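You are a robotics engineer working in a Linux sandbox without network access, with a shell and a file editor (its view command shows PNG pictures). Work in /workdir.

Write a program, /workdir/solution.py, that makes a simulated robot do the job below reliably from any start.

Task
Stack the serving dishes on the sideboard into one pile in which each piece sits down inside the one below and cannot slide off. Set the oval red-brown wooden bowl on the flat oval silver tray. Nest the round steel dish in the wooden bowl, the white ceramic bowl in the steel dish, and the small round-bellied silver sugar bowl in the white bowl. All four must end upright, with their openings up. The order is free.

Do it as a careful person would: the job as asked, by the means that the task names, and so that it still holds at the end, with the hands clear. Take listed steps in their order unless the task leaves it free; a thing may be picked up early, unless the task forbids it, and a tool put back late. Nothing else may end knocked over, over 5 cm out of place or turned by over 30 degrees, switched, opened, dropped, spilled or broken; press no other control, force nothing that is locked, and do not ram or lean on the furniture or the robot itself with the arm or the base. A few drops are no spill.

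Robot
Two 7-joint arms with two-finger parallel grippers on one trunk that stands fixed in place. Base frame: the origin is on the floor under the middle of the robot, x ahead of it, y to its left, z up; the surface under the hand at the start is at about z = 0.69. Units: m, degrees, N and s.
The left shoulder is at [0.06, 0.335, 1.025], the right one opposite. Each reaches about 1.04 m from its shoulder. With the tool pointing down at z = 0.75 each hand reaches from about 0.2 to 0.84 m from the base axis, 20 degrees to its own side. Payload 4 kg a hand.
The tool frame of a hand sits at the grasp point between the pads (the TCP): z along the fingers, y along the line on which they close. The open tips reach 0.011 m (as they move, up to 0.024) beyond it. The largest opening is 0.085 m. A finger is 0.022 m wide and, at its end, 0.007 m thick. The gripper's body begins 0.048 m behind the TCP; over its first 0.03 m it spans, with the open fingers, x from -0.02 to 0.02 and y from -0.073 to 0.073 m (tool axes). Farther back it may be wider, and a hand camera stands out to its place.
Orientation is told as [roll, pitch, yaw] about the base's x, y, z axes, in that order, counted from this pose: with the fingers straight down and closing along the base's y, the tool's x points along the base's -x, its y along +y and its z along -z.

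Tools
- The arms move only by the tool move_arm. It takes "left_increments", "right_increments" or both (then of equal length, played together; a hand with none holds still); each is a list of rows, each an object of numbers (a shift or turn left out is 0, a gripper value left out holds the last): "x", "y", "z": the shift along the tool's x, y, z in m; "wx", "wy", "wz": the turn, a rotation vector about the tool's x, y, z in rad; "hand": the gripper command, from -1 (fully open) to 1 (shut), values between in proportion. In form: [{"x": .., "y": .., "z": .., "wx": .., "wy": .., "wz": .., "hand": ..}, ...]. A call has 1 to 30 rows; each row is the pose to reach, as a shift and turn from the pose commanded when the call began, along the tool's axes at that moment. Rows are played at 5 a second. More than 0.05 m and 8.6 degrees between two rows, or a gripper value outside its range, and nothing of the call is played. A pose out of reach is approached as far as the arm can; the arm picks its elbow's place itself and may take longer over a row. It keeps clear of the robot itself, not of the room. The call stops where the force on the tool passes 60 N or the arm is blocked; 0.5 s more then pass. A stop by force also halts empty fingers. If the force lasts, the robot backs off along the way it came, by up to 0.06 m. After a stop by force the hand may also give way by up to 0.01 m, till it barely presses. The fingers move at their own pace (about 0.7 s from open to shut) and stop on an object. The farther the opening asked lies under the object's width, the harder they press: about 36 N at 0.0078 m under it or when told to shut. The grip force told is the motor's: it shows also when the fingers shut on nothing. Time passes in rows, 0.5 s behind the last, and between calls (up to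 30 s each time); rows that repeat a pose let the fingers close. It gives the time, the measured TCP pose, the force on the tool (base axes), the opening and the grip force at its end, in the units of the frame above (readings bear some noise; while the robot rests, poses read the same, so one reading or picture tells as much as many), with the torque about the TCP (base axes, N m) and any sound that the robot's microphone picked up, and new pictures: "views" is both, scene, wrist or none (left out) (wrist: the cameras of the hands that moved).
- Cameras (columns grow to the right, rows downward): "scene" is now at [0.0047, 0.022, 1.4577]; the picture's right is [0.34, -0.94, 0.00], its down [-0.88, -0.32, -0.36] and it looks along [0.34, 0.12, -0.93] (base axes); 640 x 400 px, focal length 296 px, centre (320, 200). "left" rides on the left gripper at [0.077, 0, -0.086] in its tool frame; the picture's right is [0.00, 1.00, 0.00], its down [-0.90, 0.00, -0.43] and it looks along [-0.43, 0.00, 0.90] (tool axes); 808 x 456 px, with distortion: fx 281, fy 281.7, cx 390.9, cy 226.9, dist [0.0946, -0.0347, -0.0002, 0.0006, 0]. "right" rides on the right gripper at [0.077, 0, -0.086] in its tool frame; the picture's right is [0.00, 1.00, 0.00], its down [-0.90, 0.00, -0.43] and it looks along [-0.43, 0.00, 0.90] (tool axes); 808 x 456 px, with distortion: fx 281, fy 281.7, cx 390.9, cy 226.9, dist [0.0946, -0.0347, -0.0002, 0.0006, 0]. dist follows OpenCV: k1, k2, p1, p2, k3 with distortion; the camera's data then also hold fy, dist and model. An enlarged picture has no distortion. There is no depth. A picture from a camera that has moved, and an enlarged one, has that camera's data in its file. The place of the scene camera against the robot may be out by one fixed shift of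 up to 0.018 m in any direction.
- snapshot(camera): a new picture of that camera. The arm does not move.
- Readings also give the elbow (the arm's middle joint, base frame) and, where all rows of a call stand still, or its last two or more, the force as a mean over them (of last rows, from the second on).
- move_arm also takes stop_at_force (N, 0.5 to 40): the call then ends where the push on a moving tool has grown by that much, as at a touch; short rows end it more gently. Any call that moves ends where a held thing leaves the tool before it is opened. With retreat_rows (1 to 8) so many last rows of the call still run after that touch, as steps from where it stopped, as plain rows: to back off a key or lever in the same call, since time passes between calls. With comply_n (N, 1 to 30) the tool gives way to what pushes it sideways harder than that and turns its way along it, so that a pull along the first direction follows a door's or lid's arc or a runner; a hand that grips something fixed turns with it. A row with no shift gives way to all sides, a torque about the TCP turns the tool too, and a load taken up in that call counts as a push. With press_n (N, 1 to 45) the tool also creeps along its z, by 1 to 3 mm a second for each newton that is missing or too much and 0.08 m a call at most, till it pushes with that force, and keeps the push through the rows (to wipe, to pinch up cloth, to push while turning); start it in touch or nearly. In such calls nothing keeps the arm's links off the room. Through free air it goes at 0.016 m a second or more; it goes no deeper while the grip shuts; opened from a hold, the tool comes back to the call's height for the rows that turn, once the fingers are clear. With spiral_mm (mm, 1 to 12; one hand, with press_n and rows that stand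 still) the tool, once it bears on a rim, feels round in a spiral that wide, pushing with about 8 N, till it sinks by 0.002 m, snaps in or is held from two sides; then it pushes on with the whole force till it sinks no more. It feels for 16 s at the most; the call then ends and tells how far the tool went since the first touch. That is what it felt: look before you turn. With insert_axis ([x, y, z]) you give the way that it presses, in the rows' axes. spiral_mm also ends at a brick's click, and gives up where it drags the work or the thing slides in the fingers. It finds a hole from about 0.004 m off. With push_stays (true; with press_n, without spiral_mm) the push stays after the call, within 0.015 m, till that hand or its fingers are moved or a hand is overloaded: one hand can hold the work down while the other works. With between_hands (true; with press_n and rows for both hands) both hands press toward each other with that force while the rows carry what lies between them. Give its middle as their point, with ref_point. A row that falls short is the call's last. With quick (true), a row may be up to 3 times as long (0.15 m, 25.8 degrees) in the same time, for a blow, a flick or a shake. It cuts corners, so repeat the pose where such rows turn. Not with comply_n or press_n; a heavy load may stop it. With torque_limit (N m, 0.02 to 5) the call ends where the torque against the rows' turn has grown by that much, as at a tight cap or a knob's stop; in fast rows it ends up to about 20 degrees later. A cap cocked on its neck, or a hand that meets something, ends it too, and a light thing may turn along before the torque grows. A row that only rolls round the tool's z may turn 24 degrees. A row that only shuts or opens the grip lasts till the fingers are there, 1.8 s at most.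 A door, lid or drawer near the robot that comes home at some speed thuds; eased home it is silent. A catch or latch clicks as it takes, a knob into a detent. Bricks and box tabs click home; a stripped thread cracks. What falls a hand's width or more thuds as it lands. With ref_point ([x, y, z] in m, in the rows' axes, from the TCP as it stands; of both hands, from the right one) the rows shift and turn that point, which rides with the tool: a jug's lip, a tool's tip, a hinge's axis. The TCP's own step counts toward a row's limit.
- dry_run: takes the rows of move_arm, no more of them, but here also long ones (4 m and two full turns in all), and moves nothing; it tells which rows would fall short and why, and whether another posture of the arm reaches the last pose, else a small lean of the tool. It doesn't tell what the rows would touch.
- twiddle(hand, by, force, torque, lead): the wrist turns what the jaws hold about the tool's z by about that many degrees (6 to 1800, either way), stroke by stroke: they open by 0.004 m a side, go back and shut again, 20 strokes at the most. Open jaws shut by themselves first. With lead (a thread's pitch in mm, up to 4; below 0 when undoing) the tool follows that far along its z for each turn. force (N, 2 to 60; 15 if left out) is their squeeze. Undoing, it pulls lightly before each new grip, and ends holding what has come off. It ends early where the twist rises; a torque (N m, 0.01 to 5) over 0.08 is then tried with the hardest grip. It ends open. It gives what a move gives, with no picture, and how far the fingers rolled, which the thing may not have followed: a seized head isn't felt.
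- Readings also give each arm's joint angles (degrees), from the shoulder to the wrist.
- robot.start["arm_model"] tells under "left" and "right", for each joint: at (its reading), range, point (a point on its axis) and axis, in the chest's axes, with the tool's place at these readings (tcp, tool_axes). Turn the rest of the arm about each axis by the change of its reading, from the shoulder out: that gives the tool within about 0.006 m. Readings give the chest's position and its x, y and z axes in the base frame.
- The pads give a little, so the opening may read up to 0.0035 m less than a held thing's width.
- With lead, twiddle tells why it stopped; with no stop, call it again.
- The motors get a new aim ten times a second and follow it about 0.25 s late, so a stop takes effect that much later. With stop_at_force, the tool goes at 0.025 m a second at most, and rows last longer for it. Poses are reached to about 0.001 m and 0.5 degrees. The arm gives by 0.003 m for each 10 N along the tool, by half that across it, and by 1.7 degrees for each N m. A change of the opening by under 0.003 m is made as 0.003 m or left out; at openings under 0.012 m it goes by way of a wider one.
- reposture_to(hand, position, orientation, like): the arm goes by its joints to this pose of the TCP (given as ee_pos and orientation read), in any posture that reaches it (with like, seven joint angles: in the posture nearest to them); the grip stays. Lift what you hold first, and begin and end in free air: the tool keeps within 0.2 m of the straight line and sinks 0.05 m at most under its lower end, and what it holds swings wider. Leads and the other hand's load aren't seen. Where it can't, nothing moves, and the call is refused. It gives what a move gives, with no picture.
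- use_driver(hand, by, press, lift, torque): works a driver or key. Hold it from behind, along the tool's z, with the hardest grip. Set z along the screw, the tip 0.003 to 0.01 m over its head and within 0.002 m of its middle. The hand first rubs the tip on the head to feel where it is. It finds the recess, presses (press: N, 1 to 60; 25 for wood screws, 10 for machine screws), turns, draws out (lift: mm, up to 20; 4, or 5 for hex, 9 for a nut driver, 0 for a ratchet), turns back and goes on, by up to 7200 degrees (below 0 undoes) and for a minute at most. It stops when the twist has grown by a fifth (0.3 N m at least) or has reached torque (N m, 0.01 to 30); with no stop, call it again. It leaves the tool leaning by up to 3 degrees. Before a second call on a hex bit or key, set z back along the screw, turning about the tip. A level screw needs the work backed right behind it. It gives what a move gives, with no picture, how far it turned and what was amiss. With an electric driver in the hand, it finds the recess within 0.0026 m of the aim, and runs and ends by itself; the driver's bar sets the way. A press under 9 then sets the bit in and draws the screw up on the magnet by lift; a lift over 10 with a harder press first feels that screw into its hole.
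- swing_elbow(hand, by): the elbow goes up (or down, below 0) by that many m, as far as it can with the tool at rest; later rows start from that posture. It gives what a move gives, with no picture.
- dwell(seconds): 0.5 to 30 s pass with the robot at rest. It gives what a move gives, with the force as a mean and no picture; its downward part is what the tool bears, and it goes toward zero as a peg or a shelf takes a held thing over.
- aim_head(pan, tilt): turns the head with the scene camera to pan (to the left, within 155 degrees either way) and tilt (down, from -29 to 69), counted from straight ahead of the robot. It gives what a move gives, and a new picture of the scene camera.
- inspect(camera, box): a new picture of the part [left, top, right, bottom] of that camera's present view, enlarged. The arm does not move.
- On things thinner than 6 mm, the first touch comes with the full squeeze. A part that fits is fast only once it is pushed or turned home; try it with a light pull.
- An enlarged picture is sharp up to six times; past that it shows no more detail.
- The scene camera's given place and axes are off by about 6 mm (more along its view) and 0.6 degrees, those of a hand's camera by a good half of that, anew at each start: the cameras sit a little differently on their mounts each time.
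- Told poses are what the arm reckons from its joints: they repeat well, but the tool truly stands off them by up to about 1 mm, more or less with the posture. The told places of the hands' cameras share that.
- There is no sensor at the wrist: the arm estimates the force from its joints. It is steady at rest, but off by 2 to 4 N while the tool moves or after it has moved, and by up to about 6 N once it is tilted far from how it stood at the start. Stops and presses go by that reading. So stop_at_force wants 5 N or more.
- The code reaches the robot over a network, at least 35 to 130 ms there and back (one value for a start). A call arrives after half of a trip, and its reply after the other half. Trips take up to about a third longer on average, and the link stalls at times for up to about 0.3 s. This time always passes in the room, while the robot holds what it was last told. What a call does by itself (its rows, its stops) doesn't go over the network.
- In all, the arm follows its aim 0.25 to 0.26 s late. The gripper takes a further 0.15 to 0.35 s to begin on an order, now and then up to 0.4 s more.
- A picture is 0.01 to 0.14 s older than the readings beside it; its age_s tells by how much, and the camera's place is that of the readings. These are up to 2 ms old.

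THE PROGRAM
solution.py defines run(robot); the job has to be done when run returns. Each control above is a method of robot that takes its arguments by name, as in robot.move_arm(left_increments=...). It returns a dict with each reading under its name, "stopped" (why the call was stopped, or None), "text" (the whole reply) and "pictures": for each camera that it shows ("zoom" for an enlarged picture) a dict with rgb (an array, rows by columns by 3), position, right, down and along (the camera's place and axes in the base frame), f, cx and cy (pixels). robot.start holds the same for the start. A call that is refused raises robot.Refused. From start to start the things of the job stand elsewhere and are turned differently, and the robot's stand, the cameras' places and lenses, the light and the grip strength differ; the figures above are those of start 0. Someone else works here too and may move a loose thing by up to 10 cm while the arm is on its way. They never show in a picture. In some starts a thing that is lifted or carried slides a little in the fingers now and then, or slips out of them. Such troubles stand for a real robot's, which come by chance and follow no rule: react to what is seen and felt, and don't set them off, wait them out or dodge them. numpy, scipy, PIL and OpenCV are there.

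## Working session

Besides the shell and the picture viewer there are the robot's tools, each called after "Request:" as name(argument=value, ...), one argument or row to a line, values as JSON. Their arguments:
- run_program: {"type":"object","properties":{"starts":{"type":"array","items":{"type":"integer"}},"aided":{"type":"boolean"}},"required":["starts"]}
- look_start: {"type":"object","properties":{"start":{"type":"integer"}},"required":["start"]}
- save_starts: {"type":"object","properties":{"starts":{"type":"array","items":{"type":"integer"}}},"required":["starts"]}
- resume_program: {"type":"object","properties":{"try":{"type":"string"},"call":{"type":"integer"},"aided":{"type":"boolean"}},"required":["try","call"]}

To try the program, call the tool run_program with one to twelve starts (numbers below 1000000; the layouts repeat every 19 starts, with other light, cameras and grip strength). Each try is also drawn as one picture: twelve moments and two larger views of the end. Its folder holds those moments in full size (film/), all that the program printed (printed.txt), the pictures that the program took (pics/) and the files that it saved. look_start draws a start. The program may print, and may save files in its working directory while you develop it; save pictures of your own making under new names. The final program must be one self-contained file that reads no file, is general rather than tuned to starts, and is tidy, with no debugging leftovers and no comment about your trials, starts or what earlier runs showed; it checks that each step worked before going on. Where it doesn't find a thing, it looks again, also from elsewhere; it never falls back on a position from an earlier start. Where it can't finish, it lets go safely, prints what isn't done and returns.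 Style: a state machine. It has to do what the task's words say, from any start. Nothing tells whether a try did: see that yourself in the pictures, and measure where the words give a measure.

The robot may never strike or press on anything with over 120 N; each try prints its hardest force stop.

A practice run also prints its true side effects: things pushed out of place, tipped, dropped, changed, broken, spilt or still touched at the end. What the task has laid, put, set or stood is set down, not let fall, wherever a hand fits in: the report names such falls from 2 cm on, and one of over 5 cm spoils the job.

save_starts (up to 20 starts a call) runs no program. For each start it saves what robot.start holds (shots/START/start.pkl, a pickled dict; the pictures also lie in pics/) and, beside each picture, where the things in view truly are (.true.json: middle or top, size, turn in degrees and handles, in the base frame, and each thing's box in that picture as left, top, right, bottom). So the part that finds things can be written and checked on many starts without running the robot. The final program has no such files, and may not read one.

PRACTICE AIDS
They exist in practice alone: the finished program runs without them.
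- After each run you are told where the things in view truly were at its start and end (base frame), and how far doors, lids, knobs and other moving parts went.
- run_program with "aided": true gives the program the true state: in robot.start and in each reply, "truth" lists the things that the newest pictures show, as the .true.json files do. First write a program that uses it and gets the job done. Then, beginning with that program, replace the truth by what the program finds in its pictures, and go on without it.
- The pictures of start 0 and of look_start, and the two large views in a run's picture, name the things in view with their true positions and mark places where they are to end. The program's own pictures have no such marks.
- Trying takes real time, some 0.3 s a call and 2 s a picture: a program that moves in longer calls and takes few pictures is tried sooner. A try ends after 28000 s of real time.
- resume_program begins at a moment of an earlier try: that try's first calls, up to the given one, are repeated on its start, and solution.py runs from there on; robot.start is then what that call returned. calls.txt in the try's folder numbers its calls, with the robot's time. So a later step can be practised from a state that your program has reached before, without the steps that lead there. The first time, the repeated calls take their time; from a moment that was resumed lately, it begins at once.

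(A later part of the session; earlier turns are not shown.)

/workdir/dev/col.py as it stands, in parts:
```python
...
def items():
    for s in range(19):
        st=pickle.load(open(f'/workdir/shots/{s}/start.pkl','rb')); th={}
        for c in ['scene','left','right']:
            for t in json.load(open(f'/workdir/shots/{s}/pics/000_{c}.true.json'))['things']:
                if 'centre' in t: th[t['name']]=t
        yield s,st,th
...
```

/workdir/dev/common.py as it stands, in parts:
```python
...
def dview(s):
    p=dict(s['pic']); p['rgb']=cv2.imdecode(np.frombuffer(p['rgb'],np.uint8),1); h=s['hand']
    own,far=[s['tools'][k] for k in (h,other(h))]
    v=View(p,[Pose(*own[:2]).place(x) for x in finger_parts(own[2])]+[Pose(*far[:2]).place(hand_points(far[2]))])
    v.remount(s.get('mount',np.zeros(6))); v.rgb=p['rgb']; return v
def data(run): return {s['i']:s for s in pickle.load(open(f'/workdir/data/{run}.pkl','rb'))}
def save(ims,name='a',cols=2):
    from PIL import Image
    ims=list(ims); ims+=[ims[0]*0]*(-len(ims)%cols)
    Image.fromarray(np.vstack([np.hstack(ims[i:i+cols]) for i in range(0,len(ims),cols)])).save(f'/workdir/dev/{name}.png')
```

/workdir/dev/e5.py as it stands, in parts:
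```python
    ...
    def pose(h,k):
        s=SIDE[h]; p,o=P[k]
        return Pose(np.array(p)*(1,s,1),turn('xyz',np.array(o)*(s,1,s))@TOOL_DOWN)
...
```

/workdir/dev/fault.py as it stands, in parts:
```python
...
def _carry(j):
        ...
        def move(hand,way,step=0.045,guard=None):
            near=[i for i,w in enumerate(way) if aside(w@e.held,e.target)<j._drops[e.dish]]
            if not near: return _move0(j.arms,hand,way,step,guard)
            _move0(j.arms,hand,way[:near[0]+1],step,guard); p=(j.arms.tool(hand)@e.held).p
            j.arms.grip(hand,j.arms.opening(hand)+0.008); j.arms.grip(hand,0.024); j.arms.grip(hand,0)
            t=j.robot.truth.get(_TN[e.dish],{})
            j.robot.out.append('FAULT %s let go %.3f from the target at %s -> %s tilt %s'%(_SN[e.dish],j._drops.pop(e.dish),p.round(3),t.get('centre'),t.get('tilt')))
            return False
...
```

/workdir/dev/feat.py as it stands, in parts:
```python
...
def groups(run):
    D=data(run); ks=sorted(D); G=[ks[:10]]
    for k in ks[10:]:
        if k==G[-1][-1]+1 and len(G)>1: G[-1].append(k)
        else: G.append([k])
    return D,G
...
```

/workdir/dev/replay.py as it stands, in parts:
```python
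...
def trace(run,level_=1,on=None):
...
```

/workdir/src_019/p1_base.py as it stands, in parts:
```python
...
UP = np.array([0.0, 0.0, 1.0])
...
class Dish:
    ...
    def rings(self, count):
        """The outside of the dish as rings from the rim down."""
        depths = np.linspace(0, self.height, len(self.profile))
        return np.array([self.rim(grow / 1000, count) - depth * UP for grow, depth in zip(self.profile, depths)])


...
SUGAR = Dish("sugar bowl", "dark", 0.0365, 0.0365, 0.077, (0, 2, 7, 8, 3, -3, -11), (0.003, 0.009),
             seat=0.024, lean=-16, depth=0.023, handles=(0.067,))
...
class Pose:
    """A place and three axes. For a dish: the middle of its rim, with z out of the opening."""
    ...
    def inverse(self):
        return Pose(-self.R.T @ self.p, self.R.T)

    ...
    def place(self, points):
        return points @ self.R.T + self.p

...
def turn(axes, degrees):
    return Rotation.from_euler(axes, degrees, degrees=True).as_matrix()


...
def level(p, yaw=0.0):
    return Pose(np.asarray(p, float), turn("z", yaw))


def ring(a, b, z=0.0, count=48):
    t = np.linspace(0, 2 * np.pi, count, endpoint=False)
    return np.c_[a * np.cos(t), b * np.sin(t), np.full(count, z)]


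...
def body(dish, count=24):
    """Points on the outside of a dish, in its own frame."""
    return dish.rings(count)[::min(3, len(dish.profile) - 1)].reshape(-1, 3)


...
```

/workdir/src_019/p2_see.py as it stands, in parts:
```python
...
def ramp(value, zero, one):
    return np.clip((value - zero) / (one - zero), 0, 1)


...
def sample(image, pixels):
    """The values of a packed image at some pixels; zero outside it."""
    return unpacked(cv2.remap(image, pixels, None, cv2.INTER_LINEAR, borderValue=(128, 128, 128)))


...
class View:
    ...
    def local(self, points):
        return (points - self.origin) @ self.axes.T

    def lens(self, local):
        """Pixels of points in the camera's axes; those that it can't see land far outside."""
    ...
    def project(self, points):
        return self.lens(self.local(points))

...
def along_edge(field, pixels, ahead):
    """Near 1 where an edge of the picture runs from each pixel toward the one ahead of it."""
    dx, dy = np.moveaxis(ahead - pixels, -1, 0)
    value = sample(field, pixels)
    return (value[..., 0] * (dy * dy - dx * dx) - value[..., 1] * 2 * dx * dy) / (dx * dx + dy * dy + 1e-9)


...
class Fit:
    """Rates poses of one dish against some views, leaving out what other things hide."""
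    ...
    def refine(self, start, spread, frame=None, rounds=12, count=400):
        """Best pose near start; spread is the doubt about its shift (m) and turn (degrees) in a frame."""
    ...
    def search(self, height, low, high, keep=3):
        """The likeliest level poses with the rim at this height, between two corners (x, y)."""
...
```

View /workdir/dev/a.png

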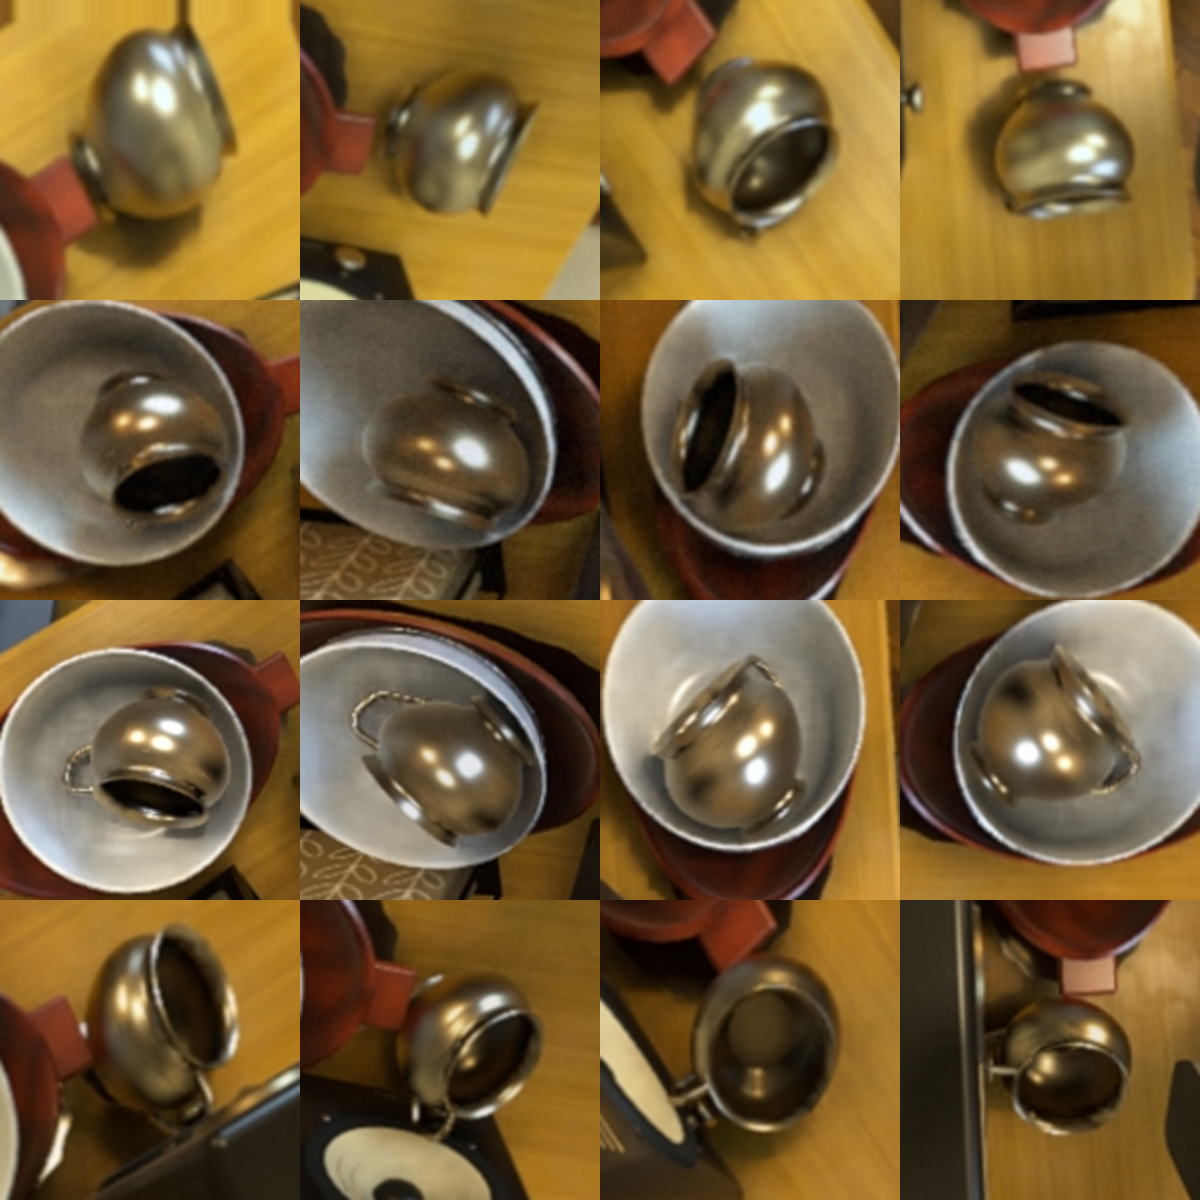

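```bash
cd /workdir/dev; cat > t22.py <<'E'
from common import *
def unit(v): return v/np.linalg.norm(v,axis=-1,keepdims=True)
class Gen(Fit):
    def contour(self, eyes):
        radii, levels = self.rings[:,0,0], self.rings[:,0,2]+self.dish.height/2
        sight=(eyes+self.dish.height/2*UP)[:,None]; distance=np.linalg.norm(sight,axis=2,keepdims=True); sight=sight/distance
        first=unit(np.cross(sight,(0.001,0,1)))
        out=self.normals[:,:1]*first+self.normals[:,1:2]*np.cross(sight,first)
        sine=np.minimum(radii.max()/distance,0.9)
        n=out*np.sqrt(1-sine**2)+sight*sine
        flat=np.linalg.norm(n[...,:2],axis=2,keepdims=True)+1e-9
        k=(flat*radii+n[...,2:]*levels).argmax(2)
        return np.dstack([n[...,:2]/flat*radii[k,None],self.rings[k,0,2]]),np.cross(sight,out),out
    def terms(self,p,R,coarse):
        T=[]
        for view, clear in zip(self.views, self.clear):
            origins, axes = view.local(p)[:, None], (view.axes @ R).transpose(0, 2, 1)
            pixels=lambda points: view.lens(points @ axes + origins)
            on_edge=lambda px, ahead: (along_edge(view.edges[coarse], px, ahead) * sample(clear, px)).mean(1)
            def on_ring(points):
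                px = pixels(points); return on_edge(px, px + np.roll(px, 1, 1) - np.roll(px, -1, 1))
            def coloured(points):
                px = pixels(points); return ((sample(view.colours[self.colour], px) - 0.5) * sample(clear, px)).mean(1)
            eyes=((view.origin - p)[:, None] @ R)[:, 0]
            outline,along,out=self.contour(eyes); px=pixels(outline)
            T.append([sample(clear,px).mean(1),on_edge(px,pixels(outline+0.002*along)),on_ring(self.rings[0]),on_ring(self.line),coloured(self.mouth[::2]),coloured(0.5 * self.rings[0, ::5]),coloured((outline+0.007*out)[:,1::2]),unit(eyes)[:,2]])
        return np.array(T)
    def rate(self,p,R,coarse):
        T=self.terms(p,R,coarse)
        vis=ramp(T[:,7],0,0.35)
        return (0.7*T[:,1]+0.35*(T[:,2]+T[:,3])+vis*(0.7*T[:,4]+0.3*T[:,5])-0.5*T[:,6]).sum(0),T[:,0].sum(0)
CASES=['019_start50','020_start40','020_start41','020_start43','020_start45']
def tilted(c,tilt,az,dish=SUGAR):
    R=turn('yz',(tilt,az)); return Pose(c+R[:,2]*dish.height/2,R)
def case(run):
    D=data(run); ks=sorted(D)[-10:]; return [dview(D[i]) for i in ks],D[ks[-1]]['truth']
if __name__=='__main__':
  ims=[]; out={}
  for run in CASES:
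    V,tr=case(run); t=tr['silver sugar bowl']; c=np.array(t['centre']); f=Gen(SUGAR,V)
    S=[f.refine(tilted(c+0.005*UP,t['tilt'],az),(0.008,0.008,0.006,12,12,15),level(c)) for az in range(0,360,30)]
    S.sort(key=lambda s:-s.quality); b=S[0]; b=f.refine(b.pose,(0.002,0.002,0.002,3,3,3)); out[run]=b.pose
    print(run,[round(s.quality,2) for s in S],'%.2f'%b.quality,'tilt %.0f/%d'%(b.pose.tilt,t['tilt']),(b.pose.p-0.0385*b.pose.R[:,2]).round(3),c,'old q %.2f'%(lambda e,s:e[0]/s[0])(*Fit(SUGAR,V).rate(b.pose.p[None],b.pose.R[None],False)))
    T=f.terms(b.pose.p[None],b.pose.R[None],False)[...,0]; print(T[T[:,0]>.5].round(2)); n=0
    for v,tt in zip(V,T):
        if tt[0]<.8 or n==4: continue
        px=v.project(c[None])[0]; r=int(281*0.08/np.linalg.norm(c-v.origin))+5; k=300/(2*r)
        im=cv2.resize(cv2.getRectSubPix(v.rgb,(2*r,2*r),tuple(map(float,px))),(300,300),interpolation=cv2.INTER_CUBIC)
        o=f.contour(b.pose.inverse().place(v.origin)[None])[0][0]
        for pts,col in((o,(0,255,0)),(f.rings[0],(255,0,255))):
            for q in v.project(b.pose.place(pts)): cv2.circle(im,tuple(((q-px)*k+149.5).round().astype(int).tolist()),1,col,-1)
        ims.append(im); n+=1
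    ims+=[ims[0]*0]*(4-n)
  save(ims,cols=4); pickle.dump({k:(v.p,v.R) for k,v in out.items()},open('tipped.pkl','wb'))
E
python t22.py
```

```text
019_start50 [np.float64(0.68), np.float64(0.68), np.float64(0.65), np.float64(0.62), np.float64(0.59), np.float64(0.58), np.float64(0.56), np.float64(0.55), np.float64(0.55), np.float64(0.54), np.float64(0.48), np.float64(0.47)] 0.68 tilt 75/60 [0.294 0.338 0.72 ] [0.29  0.333 0.724] old q 0.66
[[ 0.8   0.13  0.06  0.06  0.47  0.5  -0.01  0.56]
 [ 1.    0.32  0.16  0.14  0.17  0.24 -0.3   0.09]
 [ 1.    0.35  0.16  0.08  0.41  0.46 -0.2   0.4 ]
 [ 1.    0.43  0.27 -0.05  0.44  0.49 -0.15  0.32]]
020_start40 [np.float64(0.76), np.float64(0.76), np.float64(0.75), np.float64(0.74), np.float64(0.73), np.float64(0.73), np.float64(0.72), np.float64(0.71), np.float64(0.71), np.float64(0.69), np.float64(0.67), np.float64(0.66)] 0.76 tilt 77/60 [0.36  0.442 0.73 ] [0.366 0.445 0.724] old q 0.63
[[ 1.    0.28  0.05  0.1   0.21  0.32 -0.25  0.58]
 [ 1.    0.28  0.11  0.21 -0.    0.01 -0.37  0.16]
 [ 1.    0.48  0.57  0.05 -0.35 -0.42 -0.44 -0.02]
 [ 1.    0.48  0.29  0.2   0.17  0.19 -0.45  0.41]
 [ 1.    0.49  0.32  0.27  0.21  0.14 -0.5   0.34]]
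020_start41 [np.float64(0.87), np.float64(0.86), np.float64(0.86), np.float64(0.78), np.float64(0.78), np.float64(0.78), np.float64(0.55), np.float64(0.55), np.float64(0.54), np.float64(0.53), np.float64(0.53), np.float64(0.4)] 0.87 tilt 55/55 [0.392 0.152 0.77 ] [0.394 0.148 0.771] old q 0.80
[[ 1.    0.39  0.53  0.4   0.33  0.36 -0.28  0.53]
 [ 1.    0.07 -0.05  0.27 -0.06 -0.32 -0.19 -0.  ]
 [ 1.    0.52  0.42  0.32  0.32  0.32 -0.43  0.44]
 [ 1.    0.51  0.53  0.28  0.31  0.3  -0.41  0.34]
 [ 1.    0.23  0.32  0.17  0.39  0.38 -0.25  0.51]
 [ 0.52  0.32  0.23  0.09 -0.06  0.03 -0.24  0.14]
 [ 1.    0.21  0.29  0.14  0.25  0.37 -0.37  0.41]]
020_start43 [np.float64(0.81), np.float64(0.8), np.float64(0.8), np.float64(0.8), np.float64(0.79), np.float64(0.79), np.float64(0.54), np.float64(0.46), np.float64(0.44), np.float64(0.42), np.float64(0.39), np.float64(0.28)] 0.80 tilt 67/59 [0.425 0.159 0.775] [0.426 0.15  0.767] old q 0.57
[[ 1.    0.34  0.29  0.22  0.49  0.5  -0.43  0.27]
 [ 1.    0.34  0.22  0.14 -0.43 -0.41 -0.32 -0.27]
 [ 1.    0.3   0.27  0.09 -0.47 -0.37 -0.37 -0.01]
 [ 1.    0.26  0.41  0.24 -0.5  -0.5  -0.4  -0.03]
 [ 0.77  0.27  0.22  0.13  0.32  0.31 -0.06  0.66]
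 [ 0.7   0.21  0.35  0.23  0.48  0.5  -0.03  0.46]
 [ 1.    0.32  0.34  0.16  0.43  0.45 -0.32  0.66]]
020_start45 [np.float64(1.08), np.float64(1.08), np.float64(1.08), np.float64(1.08), np.float64(1.08), np.float64(1.08), np.float64(1.08), np.float64(1.07), np.float64(1.07), np.float64(1.06), np.float64(1.04), np.float64(0.7)] 1.08 tilt 30/29 [0.353 0.398 0.737] [0.361 0.393 0.737] old q 1.06
[[ 1.    0.48  0.55  0.49  0.1   0.45 -0.13  0.48]
 [ 1.    0.51  0.53  0.53  0.11  0.5  -0.05  0.57]
 [ 1.    0.58  0.63  0.67  0.43  0.33 -0.23  0.96]
 [ 1.    0.41  0.42  0.46  0.29  0.35 -0.19  0.74]
 [ 1.    0.46  0.52  0.52  0.15  0.38 -0.24  0.7 ]]
```

View /workdir/dev/a.png

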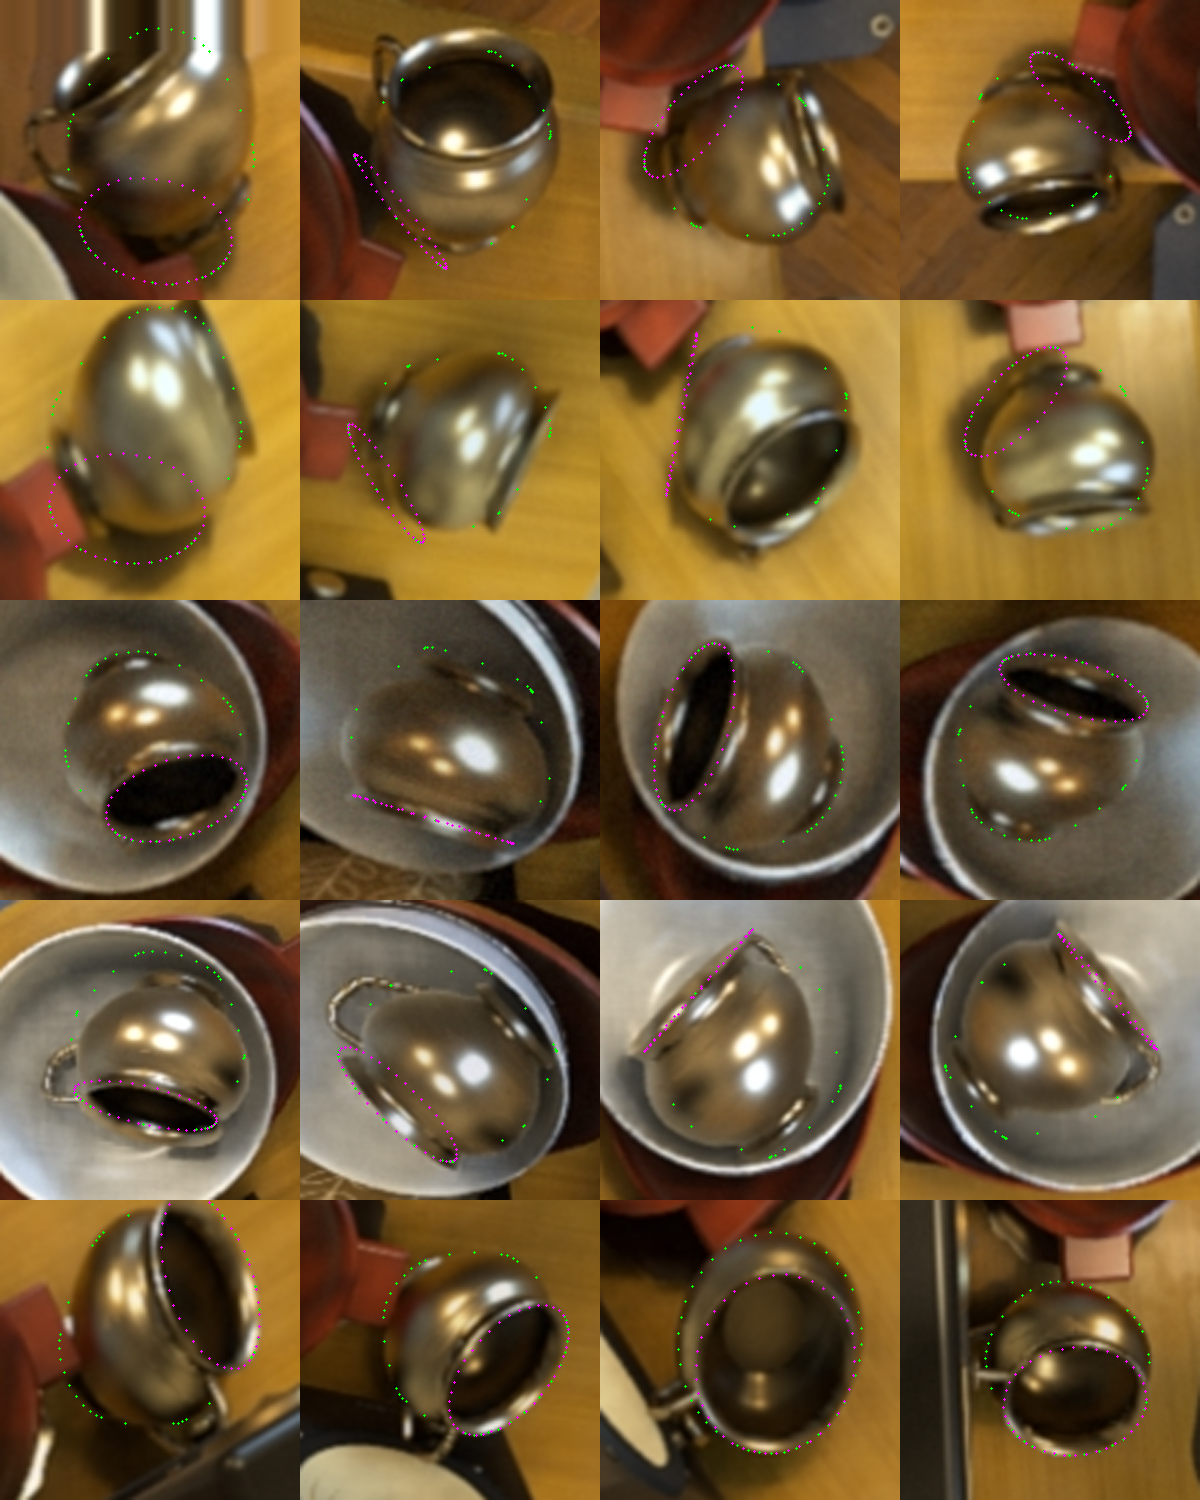

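```bash
cd /workdir/dev; cat > t23.py <<'E'
from t22 import *
from scipy.optimize import minimize
class Ell(Fit):
    P=dict(a=0.0445,c=0.037,dc=0.038,rf=0.024,df=0.075,rr=0.0365,rl=0.031,dl=0.003)
    def belly(self,eyes):
        P=self.P; k=np.array([1,1,P['a']/P['c']]); mid=-P['dc']*UP
        sight=((eyes-mid)*k)[:,None]; D=np.linalg.norm(sight,axis=2,keepdims=True); sight=sight/D
        first=unit(np.cross(sight,(0.001,0,1))); out=self.normals[:,:1]*first+self.normals[:,1:2]*np.cross(sight,first)
        s=np.minimum(P['a']/D,0.9)
        return mid+P['a']*(sight*s+out*np.sqrt(1-s*s))/k
    def curves(self,eyes):
        P=self.P; return [self.belly(eyes),ring(P['rr'],P['rr'],0,40),ring(P['rl'],P['rl'],-P['dl'],40),ring(P['rf'],P['rf'],-P['df'],40)]
    def terms(self,p,R,coarse):
        T=[]
        for view, clear in zip(self.views, self.clear):
            origins, axes = view.local(p)[:, None], (view.axes @ R).transpose(0, 2, 1)
            pixels=lambda points: view.lens(points @ axes + origins)
            def on_ring(points):
                px = pixels(points); return (along_edge(view.edges[coarse], px, px + np.roll(px, 1, 1) - np.roll(px, -1, 1)) * sample(clear, px)).mean(1)
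            def coloured(points):
                px = pixels(points); return ((sample(view.colours[self.colour], px) - 0.5) * sample(clear, px)).mean(1)
            eyes=((view.origin - p)[:, None] @ R)[:, 0]; C=self.curves(eyes)
            T.append([sample(clear,pixels(C[0])).mean(1),*map(on_ring,C),coloured(self.mouth[::2]),coloured(0.5 * self.rings[0, ::5]),unit(eyes)[:,2]])
        return np.array(T)
    def rate(self,p,R,coarse):
        T=self.terms(p,R,coarse); vis=ramp(T[:,7],0,0.35)
        return (T[:,1]+0.7*T[:,2]+0.3*T[:,3]+0.5*T[:,4]+vis*0.2*(T[:,5]+T[:,6])).sum(0),T[:,0].sum(0)
def draw(f,pose,c,ims):
    n=0
    for v,cl in zip(f.views,f.clear):
        px=v.project(c[None])[0]
        if n==4 or sample(cl,v.project(pose.place(body(SUGAR)))[None]).mean()<.9: continue
        r=int(281*0.07/np.linalg.norm(c-v.origin))+5; k=300/(2*r)
        im=cv2.resize(cv2.getRectSubPix(v.rgb,(2*r,2*r),tuple(map(float,px))),(300,300),interpolation=cv2.INTER_CUBIC)
        for pts,col in zip(f.curves(pose.inverse().place(v.origin)[None]),((0,255,0),(255,0,255),(0,255,255),(255,0,0))):
            for q in v.project(pose.place(pts.reshape(-1,3))): cv2.circle(im,tuple(((q-px)*k+149.5).round().astype(int).tolist()),1,col,-1)
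        ims.append(im); n+=1
    ims+=[ims[0]*0]*(4-n)
if __name__=='__main__':
  F={}; B={}
  for run in CASES:
    V,tr=case(run); t=tr['silver sugar bowl']; c=np.array(t['centre']); f=Ell(SUGAR,V); F[run]=f,c
    S=[f.refine(tilted(c+0.005*UP,t['tilt'],az),(0.008,0.008,0.006,10,10,12),level(c)) for az in range(0,360,30)]
    S.sort(key=lambda s:-s.quality); B[run]=S[0].pose; print(run,['%.2f'%s.quality for s in S],'tilt %.0f'%S[0].pose.tilt)
  for it in range(3):
    for k in Ell.P:
        vals=Ell.P[k]+np.linspace(-0.004,0.004,17); sc=[]
        for x in vals:
            Ell.P[k]=x; sc.append(sum((lambda e,s:e[0]/s[0])(*F[r][0].rate(B[r].p[None],B[r].R[None],False)) for r in CASES))
        Ell.P[k]=vals[np.argmax(sc)]
    for r in CASES: B[r]=F[r][0].refine(B[r],(0.002,0.002,0.002,3,3,3)).pose
    print({k:round(v*1000,1) for k,v in Ell.P.items()},max(sc)/5)
  ims=[]
  for r in CASES:
    f,c=F[r]; draw(f,B[r],c,ims); T=f.terms(B[r].p[None],B[r].R[None],False)[...,0]; print(r,'tilt %.0f'%B[r].tilt,B[r].place(-0.038*UP).round(3),T[T[:,0]>.7].mean(0).round(2))
  save(ims,cols=4); pickle.dump({k:(v.p,v.R) for k,v in B.items()},open('tipped.pkl','wb'))
E
python t23.py
```

```text
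019_start50 ['0.74', '0.74', '0.73', '0.64', '0.61', '0.61', '0.60', '0.60', '0.58', '0.57', '0.56', '0.55'] tilt 60
020_start40 ['0.83', '0.82', '0.73', '0.73', '0.72', '0.71', '0.71', '0.70', '0.70', '0.52', '0.50', '0.50'] tilt 63
020_start41 ['0.89', '0.89', '0.89', '0.87', '0.62', '0.55', '0.55', '0.54', '0.49', '0.48', '0.47', '0.44'] tilt 54
020_start43 ['0.82', '0.82', '0.82', '0.81', '0.63', '0.61', '0.60', '0.54', '0.53', '0.49', '0.47', '0.41'] tilt 60
020_start45 ['1.06', '1.06', '1.06', '1.06', '1.06', '1.04', '0.91', '0.90', '0.90', '0.83', '0.82', '0.82'] tilt 27
{'a': np.float64(44.5), 'c': np.float64(37.0), 'dc': np.float64(37.0), 'rf': np.float64(24.0), 'df': np.float64(75.5), 'rr': np.float64(36.0), 'rl': np.float64(33.5), 'dl': np.float64(1.5)} 0.9000260432350256
{'a': np.float64(45.0), 'c': np.float64(37.0), 'dc': np.float64(36.5), 'rf': np.float64(22.5), 'df': np.float64(76.0), 'rr': np.float64(36.0), 'rl': np.float64(35.5), 'dl': np.float64(0.5)} 0.9459104285895024
{'a': np.float64(45.0), 'c': np.float64(37.0), 'dc': np.float64(35.5), 'rf': np.float64(21.0), 'df': np.float64(76.0), 'rr': np.float64(36.0), 'rl': np.float64(36.0), 'dl': np.float64(0.5)} 0.9659892417411756
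019_start50 tilt 60 [0.291 0.339 0.729] [ 0.94  0.38  0.39  0.38  0.13 -0.02  0.04  0.34]
020_start40 tilt 60 [0.359 0.443 0.729] [ 1.    0.49  0.44  0.45  0.1  -0.34 -0.34  0.17]
020_start41 tilt 55 [0.391 0.155 0.779] [1.   0.34 0.46 0.45 0.18 0.19 0.28 0.36]
020_start43 tilt 59 [0.431 0.157 0.772] [ 0.93  0.32  0.4   0.4   0.21 -0.07  0.02  0.34]
020_start45 tilt 28 [0.353 0.399 0.737] [1.   0.49 0.55 0.55 0.1  0.2  0.39 0.71]
```

View /workdir/dev/a.png

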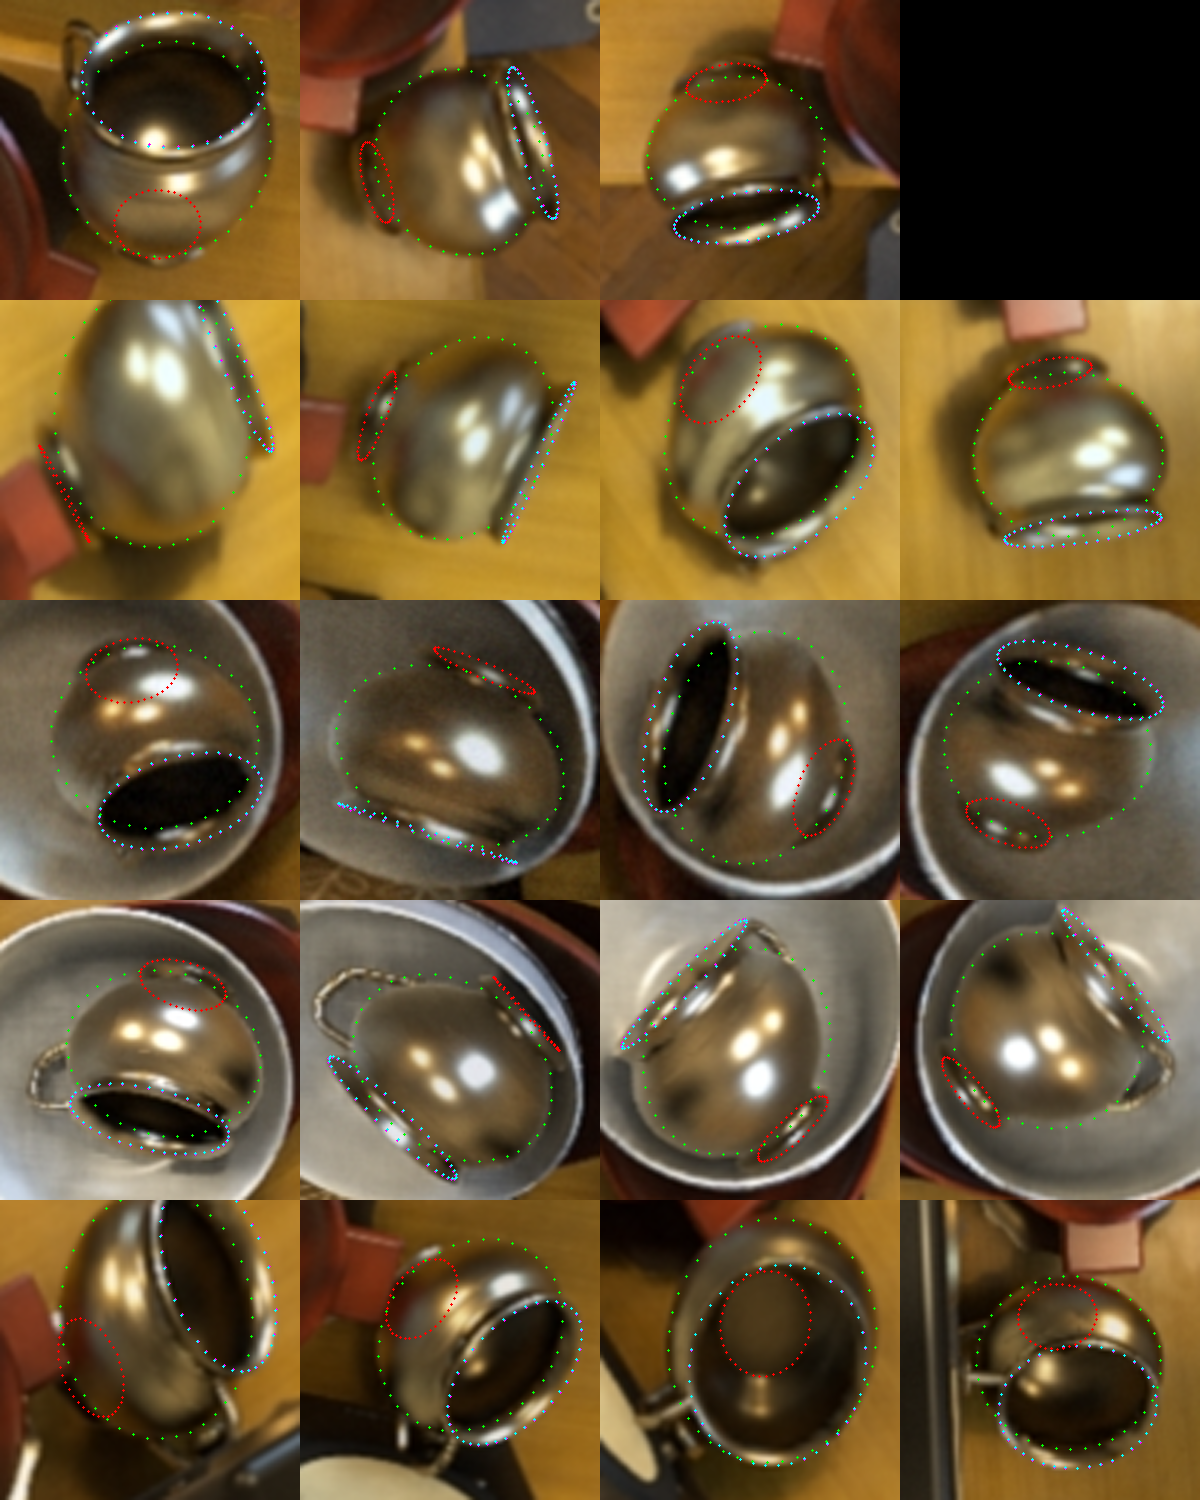

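```bash
cd /workdir; cat > dev/tr.py <<'E'
"""tr.py RUN [from [to [width]]]: a trace, less what is routine"""
import sys,re
a=sys.argv; lo=int(a[2]) if len(a)>2 else 0; hi=int(a[3]) if len(a)>3 else 9999; W=int(a[4]) if len(a)>4 else 260
for l in open(f'/workdir/runs/{a[1]}/trace.txt'):
    l=l.rstrip()
    if not l[:3].strip().isdigit(): print(l[:W]); continue
    if not lo<=int(l[:3])<=hi: continue
    m=re.match(r'\s*(\d+)\s+\d+s (\w+)\s+(.*)',l); parts=m[3].split(' | ')
    if m[2] in('SURVEY','SWEEP'):
        def dull(p):
            e=re.search(r' e(-?\d+),(-?\d+),(-?\d+)',p); t=re.search(r' t(\d+)/(\d+)',p)
            return e and max(abs(int(x)) for x in e.groups())<6 and not(t and max(int(t[1]),int(t[2]))>6)
        parts=[p for p in parts if not dull(p)]
    if m[2]=='CARRY': parts=[p for p in parts if re.search('>>>|FAULT|!!|NONE|MOVED',p)]
    if m[2]=='GRIP' or not parts: continue
    s=' | '.join(parts).replace('the force on the tool changed by as much as','touch').replace('(right hand): ','').replace('(left hand): ','').replace('from the target ','')
    print((f'{m[1]} {m[2]} '+s)[:W])
E
for s in 44 39 41; do echo == $s; python dev/tr.py 020_start$s 30; done
```

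```text
== 44
33 REACH 1.47/0.8 e-1,-2,0 y-2 | 1.38/0.6 e1,-2,0 y1
44 CARRY FAULT wood let go 0.055 at [0.383 0.176 0.796] -> [0.371, 0.176, 0.722] tilt 0
44 CARRY >>> The wooden bowl slipped out.
55 SURVEY tray c0.73 1.25/1.3 e6,-3,1
58 CHOOSE right wood->tray side -161->-157 yaw -83->-79
63 REACH 1.47/0.7 e0,-3,0 y-2 | 1.65/0.6 e-2,0,0 y-0
72 LOWER w0.0065 Fz-1
85 SURVEY tray c1.20 c1.06 e6,-2,1
88 CHOOSE right steel->wood side -105->-93 yaw -195->-183
93 REACH 1.22/0.9 e-1,0,0 | 1.19/0.8 e-1,1,0
107 CARRY FAULT steel let go 0.083 at [0.394 0.143 0.811] -> [0.4, 0.142, 0.771] tilt 7
113 LOWER w0.0034 Fz0
127 SURVEY tray c1.19 c1.06 e6,-2,1
130 CHOOSE right white->steel side -150->-108 yaw -60->-18
135 REACH 1.53/0.9 e-1,-1,0 | 1.47/0.8 e-1,-1,0
149 CARRY FAULT white let go 0.121 at [0.401 0.104 0.836] -> [0.433, 0.06, 0.746] tilt 42
149 CARRY >>> The white bowl slipped out.
161 SURVEY white 0.25/3.9 0.73/3.9 0.95/3.7 0.34/3.9 0.64/3.7 e1,4,-26 t22/42 | steel 1.33/3.5 e3,0,-1 t0/9 | tray c1.29 c1.29 e6,-2,1
165 CHOOSE left white->steel side -123->-108 yaw 148->162
168 REACH 0.65/0.8 e0,11,-16 t30/42 | >>> The white bowl isn't where it was.
176 SURVEY white 1.05/2.0 1.05/2.0 0.65/2.0 0.48/2.0 0.69/1.6 e-2,1,-21 t24/42 | steel 1.47/1.7 e2,-2,-1 t0/9 | tray c1.05 c1.03 e6,-2,1
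179 CHOOSE right white->steel side -149->-168 yaw -64->-78
182 REACH 1.44/0.9 e2,1,-4 t40/42 | >>> The white bowl isn't where it was.
189 SURVEY white 1.06/2.0 1.05/2.0 0.66/1.9 0.46/2.0 0.65/1.6 e-2,0,-21 t24/42 | steel 1.45/1.7 e1,-4,-1 t0/9 | tray c1.00 c0.97 e6,-2,1
192 CHOOSE right white->steel side -121->-93 yaw -32->-3
195 REACH 1.35/0.9 e0,0,-5 t40/42 | >>> The white bowl isn't where it was.
203 SURVEY white 1.33/2.0 e2,1,-4 t37/42 | steel 1.53/1.6 e3,0,-1 t0/9 | tray c1.24 c0.83 e4,7,1
206 CHOOSE left white->steel side -147->-108 yaw 112->162
211 REACH 1.03/0.9 e1,1,1 t42/42 | 1.14/0.8 e2,3,0 t42/42
216 CARRY **MOVED@216 sealed napkin carton [0.538, 0.135, 0.764]->[0.546, 0.134, 0.764] yaw -87.0->-83.0 tilt 0 | **MOVED@216 napkin stand [0.538, 0.14, 0.767]->[0.545, 0.138, 0.767] yaw -87.0->-83.0 tilt 0
219 LOWER !!@219  row 18 touch  | w0.0057 Fz-1
232 SURVEY white 1.36/3.2 e1,2,-7 t0/1 | steel  e0,-11,-1 t0/11 | tray c1.14 c1.11 e4,7,1
235 CHOOSE left sugar->white side 168->162 yaw 78->72
240 REACH 1.34/0.8 e2,1,-1 y171 | 1.02/0.7 e1,3,-1 y171
248 CARRY !!@245  row 5 the held thing left the tool; the commanded p | FAULT sugar let go 0.114 at [0.379 0.438 0.837] -> [0.336, 0.472, 0.729] tilt 0
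248 CARRY >>> The sugar bowl slipped out.
259 SURVEY white 1.35/2.6 e2,2,-7 t0/1 | steel  e0,-11,-1 t0/11 | tray c1.26 c1.22 e4,7,1
262 CHOOSE left sugar->white side 168->162 yaw 78->72
267 REACH 1.36/0.9 e3,1,-1 y-1 | 1.13/0.7 e3,1,-1 y-1
278 LOWER !!@278  row 23 touch  | w0.0095 Fz-0
291 SURVEY sugar 1.09/3.4 0.56/3.3 0.49/2.9 0.47/3.5 1.09/3.4 e2,0,-6 t0/1 y1 | white c1.12 c1.11 e1,0,-7 t0/1 | steel  e0,-11,-1 t0/11 | tray c1.21 c1.15 e4,7,1
291 CHOOSE >>> The pile is complete.
== 39
33 REACH 1.49/0.8 e-1,0,0 y-3 | 1.31/0.6 e1,0,0 y-0
44 CARRY FAULT wood let go 0.081 at [0.386 0.1   0.776] -> [0.382, 0.105, 0.726] tilt 4
44 CARRY >>> The wooden bowl slipped out.
58 CHOOSE right wood->tray side -180->179 yaw -90->-91
63 REACH 1.32/0.8 e0,-5,-4 t0/4 y3 | 1.26/0.6 e0,-1,-4 t0/4 y1
68 CARRY >>> The wooden bowl slipped out.
83 CHOOSE right steel->wood side -90->-94 yaw -180->-184
88 REACH 1.33/0.9 e0,0,0 | 1.23/0.8 e0,0,0
102 CARRY FAULT steel let go 0.032 at [0.385 0.144 0.811] -> [0.385, 0.15, 0.744] tilt 24
102 CARRY >>> The steel dish slipped out.
114 SURVEY steel 0.87/3.9 0.89/3.9 0.54/4.0 0.54/4.0 1.59/3.9 e-1,0,0 t23/24
118 CHOOSE >>> The steel dish doesn't sit right. | right steel->wood side -93->-96 yaw -180->-186
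123 REACH 1.74/0.9 e-1,1,0 t23/24 | 1.60/0.8 e0,3,-3 t22/24
131 LOWER !!@131  row 18 touch | w0.0027 Fz-0
148 CHOOSE right white->steel side 120->174 yaw -150->-96
153 REACH 1.74/0.9 e-1,0,0 | 1.51/0.8 e0,0,0
167 CARRY **MOVED@165 steel parts dish [0.383, 0.172, 0.739]->[0.383, 0.178, 0.739] yaw -6.0->-6.0 tilt 22 | FAULT white let go 0.032 at [0.384 0.143 0.836] -> [0.385, 0.143, 0.766] tilt 6
167 CARRY >>> The white bowl slipped out.
179 SURVEY white 1.28/3.9 e-3,-1,-6 t0/6 | steel  e-1,-36,-1 t0/22
182 CHOOSE >>> The white bowl has to go to a free spot first. | right white->None side -174->150 yaw -84->-120
187 REACH 1.13/0.9 e5,-1,-6 t0/6 | 0.95/0.8 e-2,-1,-6 t0/6
195 LOWER !!@195  row 21 touch | w0.0046 Fz-1
208 SURVEY steel 0.94/3.0 1.06/3.0 0.72/3.0 0.54/3.0 1.60/2.8 e-1,1,0 t19/21
212 CHOOSE >>> The steel dish doesn't sit right. | left steel->wood side 91->86 yaw -0->-4
217 REACH 1.64/0.9 e1,-2,0 t21/21 | 1.62/0.8 e2,-6,-3 t21/21
225 LOWER w0.0034 Fz0
240 CHOOSE left white->steel side -75->-79 yaw 15->11
245 REACH 1.73/0.9 e1,-3,0 | 1.63/0.8 e2,-2,0
256 LOWER !!@256  row 15 touch  | w0.0027 Fz-2
272 CHOOSE left sugar->white side -153->-154 yaw 117->116
277 REACH 1.36/0.9 e1,0,-1 y-4 | 1.36/0.7 e0,0,-1 y-4
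288 CARRY **MOVED@286 steel parts dish [0.385, 0.175, 0.738]->[0.385, 0.17, 0.737] yaw -6.0->-7.0 tilt 13 | **MOVED@286 water bowl [0.385, 0.176, 0.764]->[0.386, 0.175, 0.759] yaw -41.0->-32.0 tilt 13 | FAULT sugar let go 0.086 at [0.362 0.26  0.885] -> [0.18,
288 CARRY >>> The sugar bowl slipped out.
299 SURVEY sugar 0.23/2.4 0.40/3.4 0.45/3.4 0.45/3.5 0.46/3.3 NONE | white 1.61/3.1 e0,1,0 t12/13 | steel 0.92/1.6 0.91/1.2 0.56/1.2 0.37/3.1 0.91/1.6 e1,5,1 t0/13
325 SWEEP sugar 0.12/5.2 0.64/4.5 0.61/4.5 0.64/2.6 0.27/6.0 NONE | white 1.51/5.2 e0,0,2 t12/13 | steel 0.68/1.8 0.88/2.1 0.64/4.3 0.53/6.1 0.74/3.1 NONE | >>> Not found: sugar bowl, steel dish
== 41
33 REACH 1.38/0.8 e-1,3,0 y-1 | 1.33/0.7 e1,0,0 y0
44 CARRY FAULT wood let go 0.066 at [0.383 0.064 0.777] -> [0.387, 0.065, 0.725] tilt 4
50 LOWER !!@50  row 17 touch | w0.0056 Fz1
55 RELEASE SHORT@53 (row 6: the arm would meet the other arm; short by 0.006 m and 0.0 degrees)
66 CHOOSE right steel->wood side -90->-96 yaw -180->-186
70 REACH 1.34/0.9 e-1,1,0 | **MOVED@70 steel parts dish [0.342, -0.552, 0.711]->[0.392, -0.602, 0.711] yaw -145.0->-147.0 tilt 0 | !!@70  row 11 touch | >>> The fingers met something at the steel dish.
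83 CHOOSE right steel->wood side -120->-99 yaw -210->-189
88 REACH 1.39/0.9 e-1,1,0 | 1.32/0.8 e-1,1,0
102 CARRY **MOVED@101 wooden bowl [0.376, 0.127, 0.722]->[0.376, 0.14, 0.722] yaw -90.0->-112.0 tilt 0 | FAULT steel let go 0.136 at [0.407 0.    0.811] -> [0.427, -0.029, 0.717] tilt 9
102 CARRY >>> The steel dish slipped out.
115 SURVEY steel 0.61/3.9 1.11/4.0 0.50/3.4 0.90/4.0 0.62/4.0 e1,-2,-6 t0/9
118 CHOOSE >>> The wooden bowl doesn't sit right. | right wood->tray side 161->178 yaw -109->-92
123 REACH 1.41/0.7 e-1,0,0 y3 | 1.35/0.6 e0,-1,0 y1
131 LOWER **MOVED@131 steel parts dish [0.427, -0.029, 0.717]->[0.428, -0.034, 0.717] yaw -133.0->-132.0 tilt 8 | !!@131  row 19 touch | w0.0048 Fz-2
144 SURVEY steel 0.90/3.4 0.90/3.4 0.50/3.8 0.37/3.8 0.30/3.9 e1,0,-6 t0/8
147 CHOOSE right steel->wood side -90->-96 yaw -0->-6
152 REACH 1.00/0.9 e-2,-3,-6 t0/8 | 0.94/0.8 e3,3,-6 t0/8
160 LOWER **MOVED@160 wooden bowl [0.372, 0.137, 0.722]->[0.377, 0.136, 0.722] yaw -103.0->-104.0 tilt 0 | w0.0032 Fz-2
176 CHOOSE right white->steel side 120->174 yaw -150->-96
181 REACH 1.69/0.9 e-1,0,0 | 1.50/0.8 e0,0,0
195 CARRY **MOVED@193 steel parts dish [0.376, 0.132, 0.737]->[0.377, 0.137, 0.739] yaw -134.0->-133.0 tilt 19 | FAULT white let go 0.049 at [0.381 0.089 0.836] -> [0.379, 0.096, 0.768] tilt 12
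195 CARRY >>> The white bowl slipped out.
207 SURVEY white 1.25/3.9 e-2,1,8 t2/12 | steel 1.00/1.7 0.88/2.0 0.56/2.4 0.56/1.7 0.98/1.7 e-5,-14,-1 t0/19
210 CHOOSE >>> The white bowl doesn't sit right. | right white->steel side -101->-96 yaw -191->-186
215 REACH 1.61/0.9 e-1,1,-1 t12/12 | 1.54/0.8 e-1,1,-1 t12/12
223 LOWER w0.0056 Fz2
239 CHOOSE left sugar->white side -144->-140 yaw 126->130
244 REACH 1.24/0.9 e1,-1,-1 y1 | 1.19/0.7 e0,0,-1 y1
255 CARRY FAULT sugar let go 0.068 at [0.364 0.191 0.885] -> [0.394, 0.148, 0.771] tilt 55
255 CARRY >>> The sugar bowl slipped out.
266 SURVEY sugar 0.31/3.3 0.65/3.6 0.48/3.9 0.56/3.7 0.63/3.5 NONE | steel  e-1,-6,2 t0/1
291 SWEEP sugar 0.01/5.6 0.55/4.4 0.50/2.7 0.55/2.7 0.28/6.2 NONE | steel  e-1,-6,2 t0/1 | >>> Not found: sugar bowl
```

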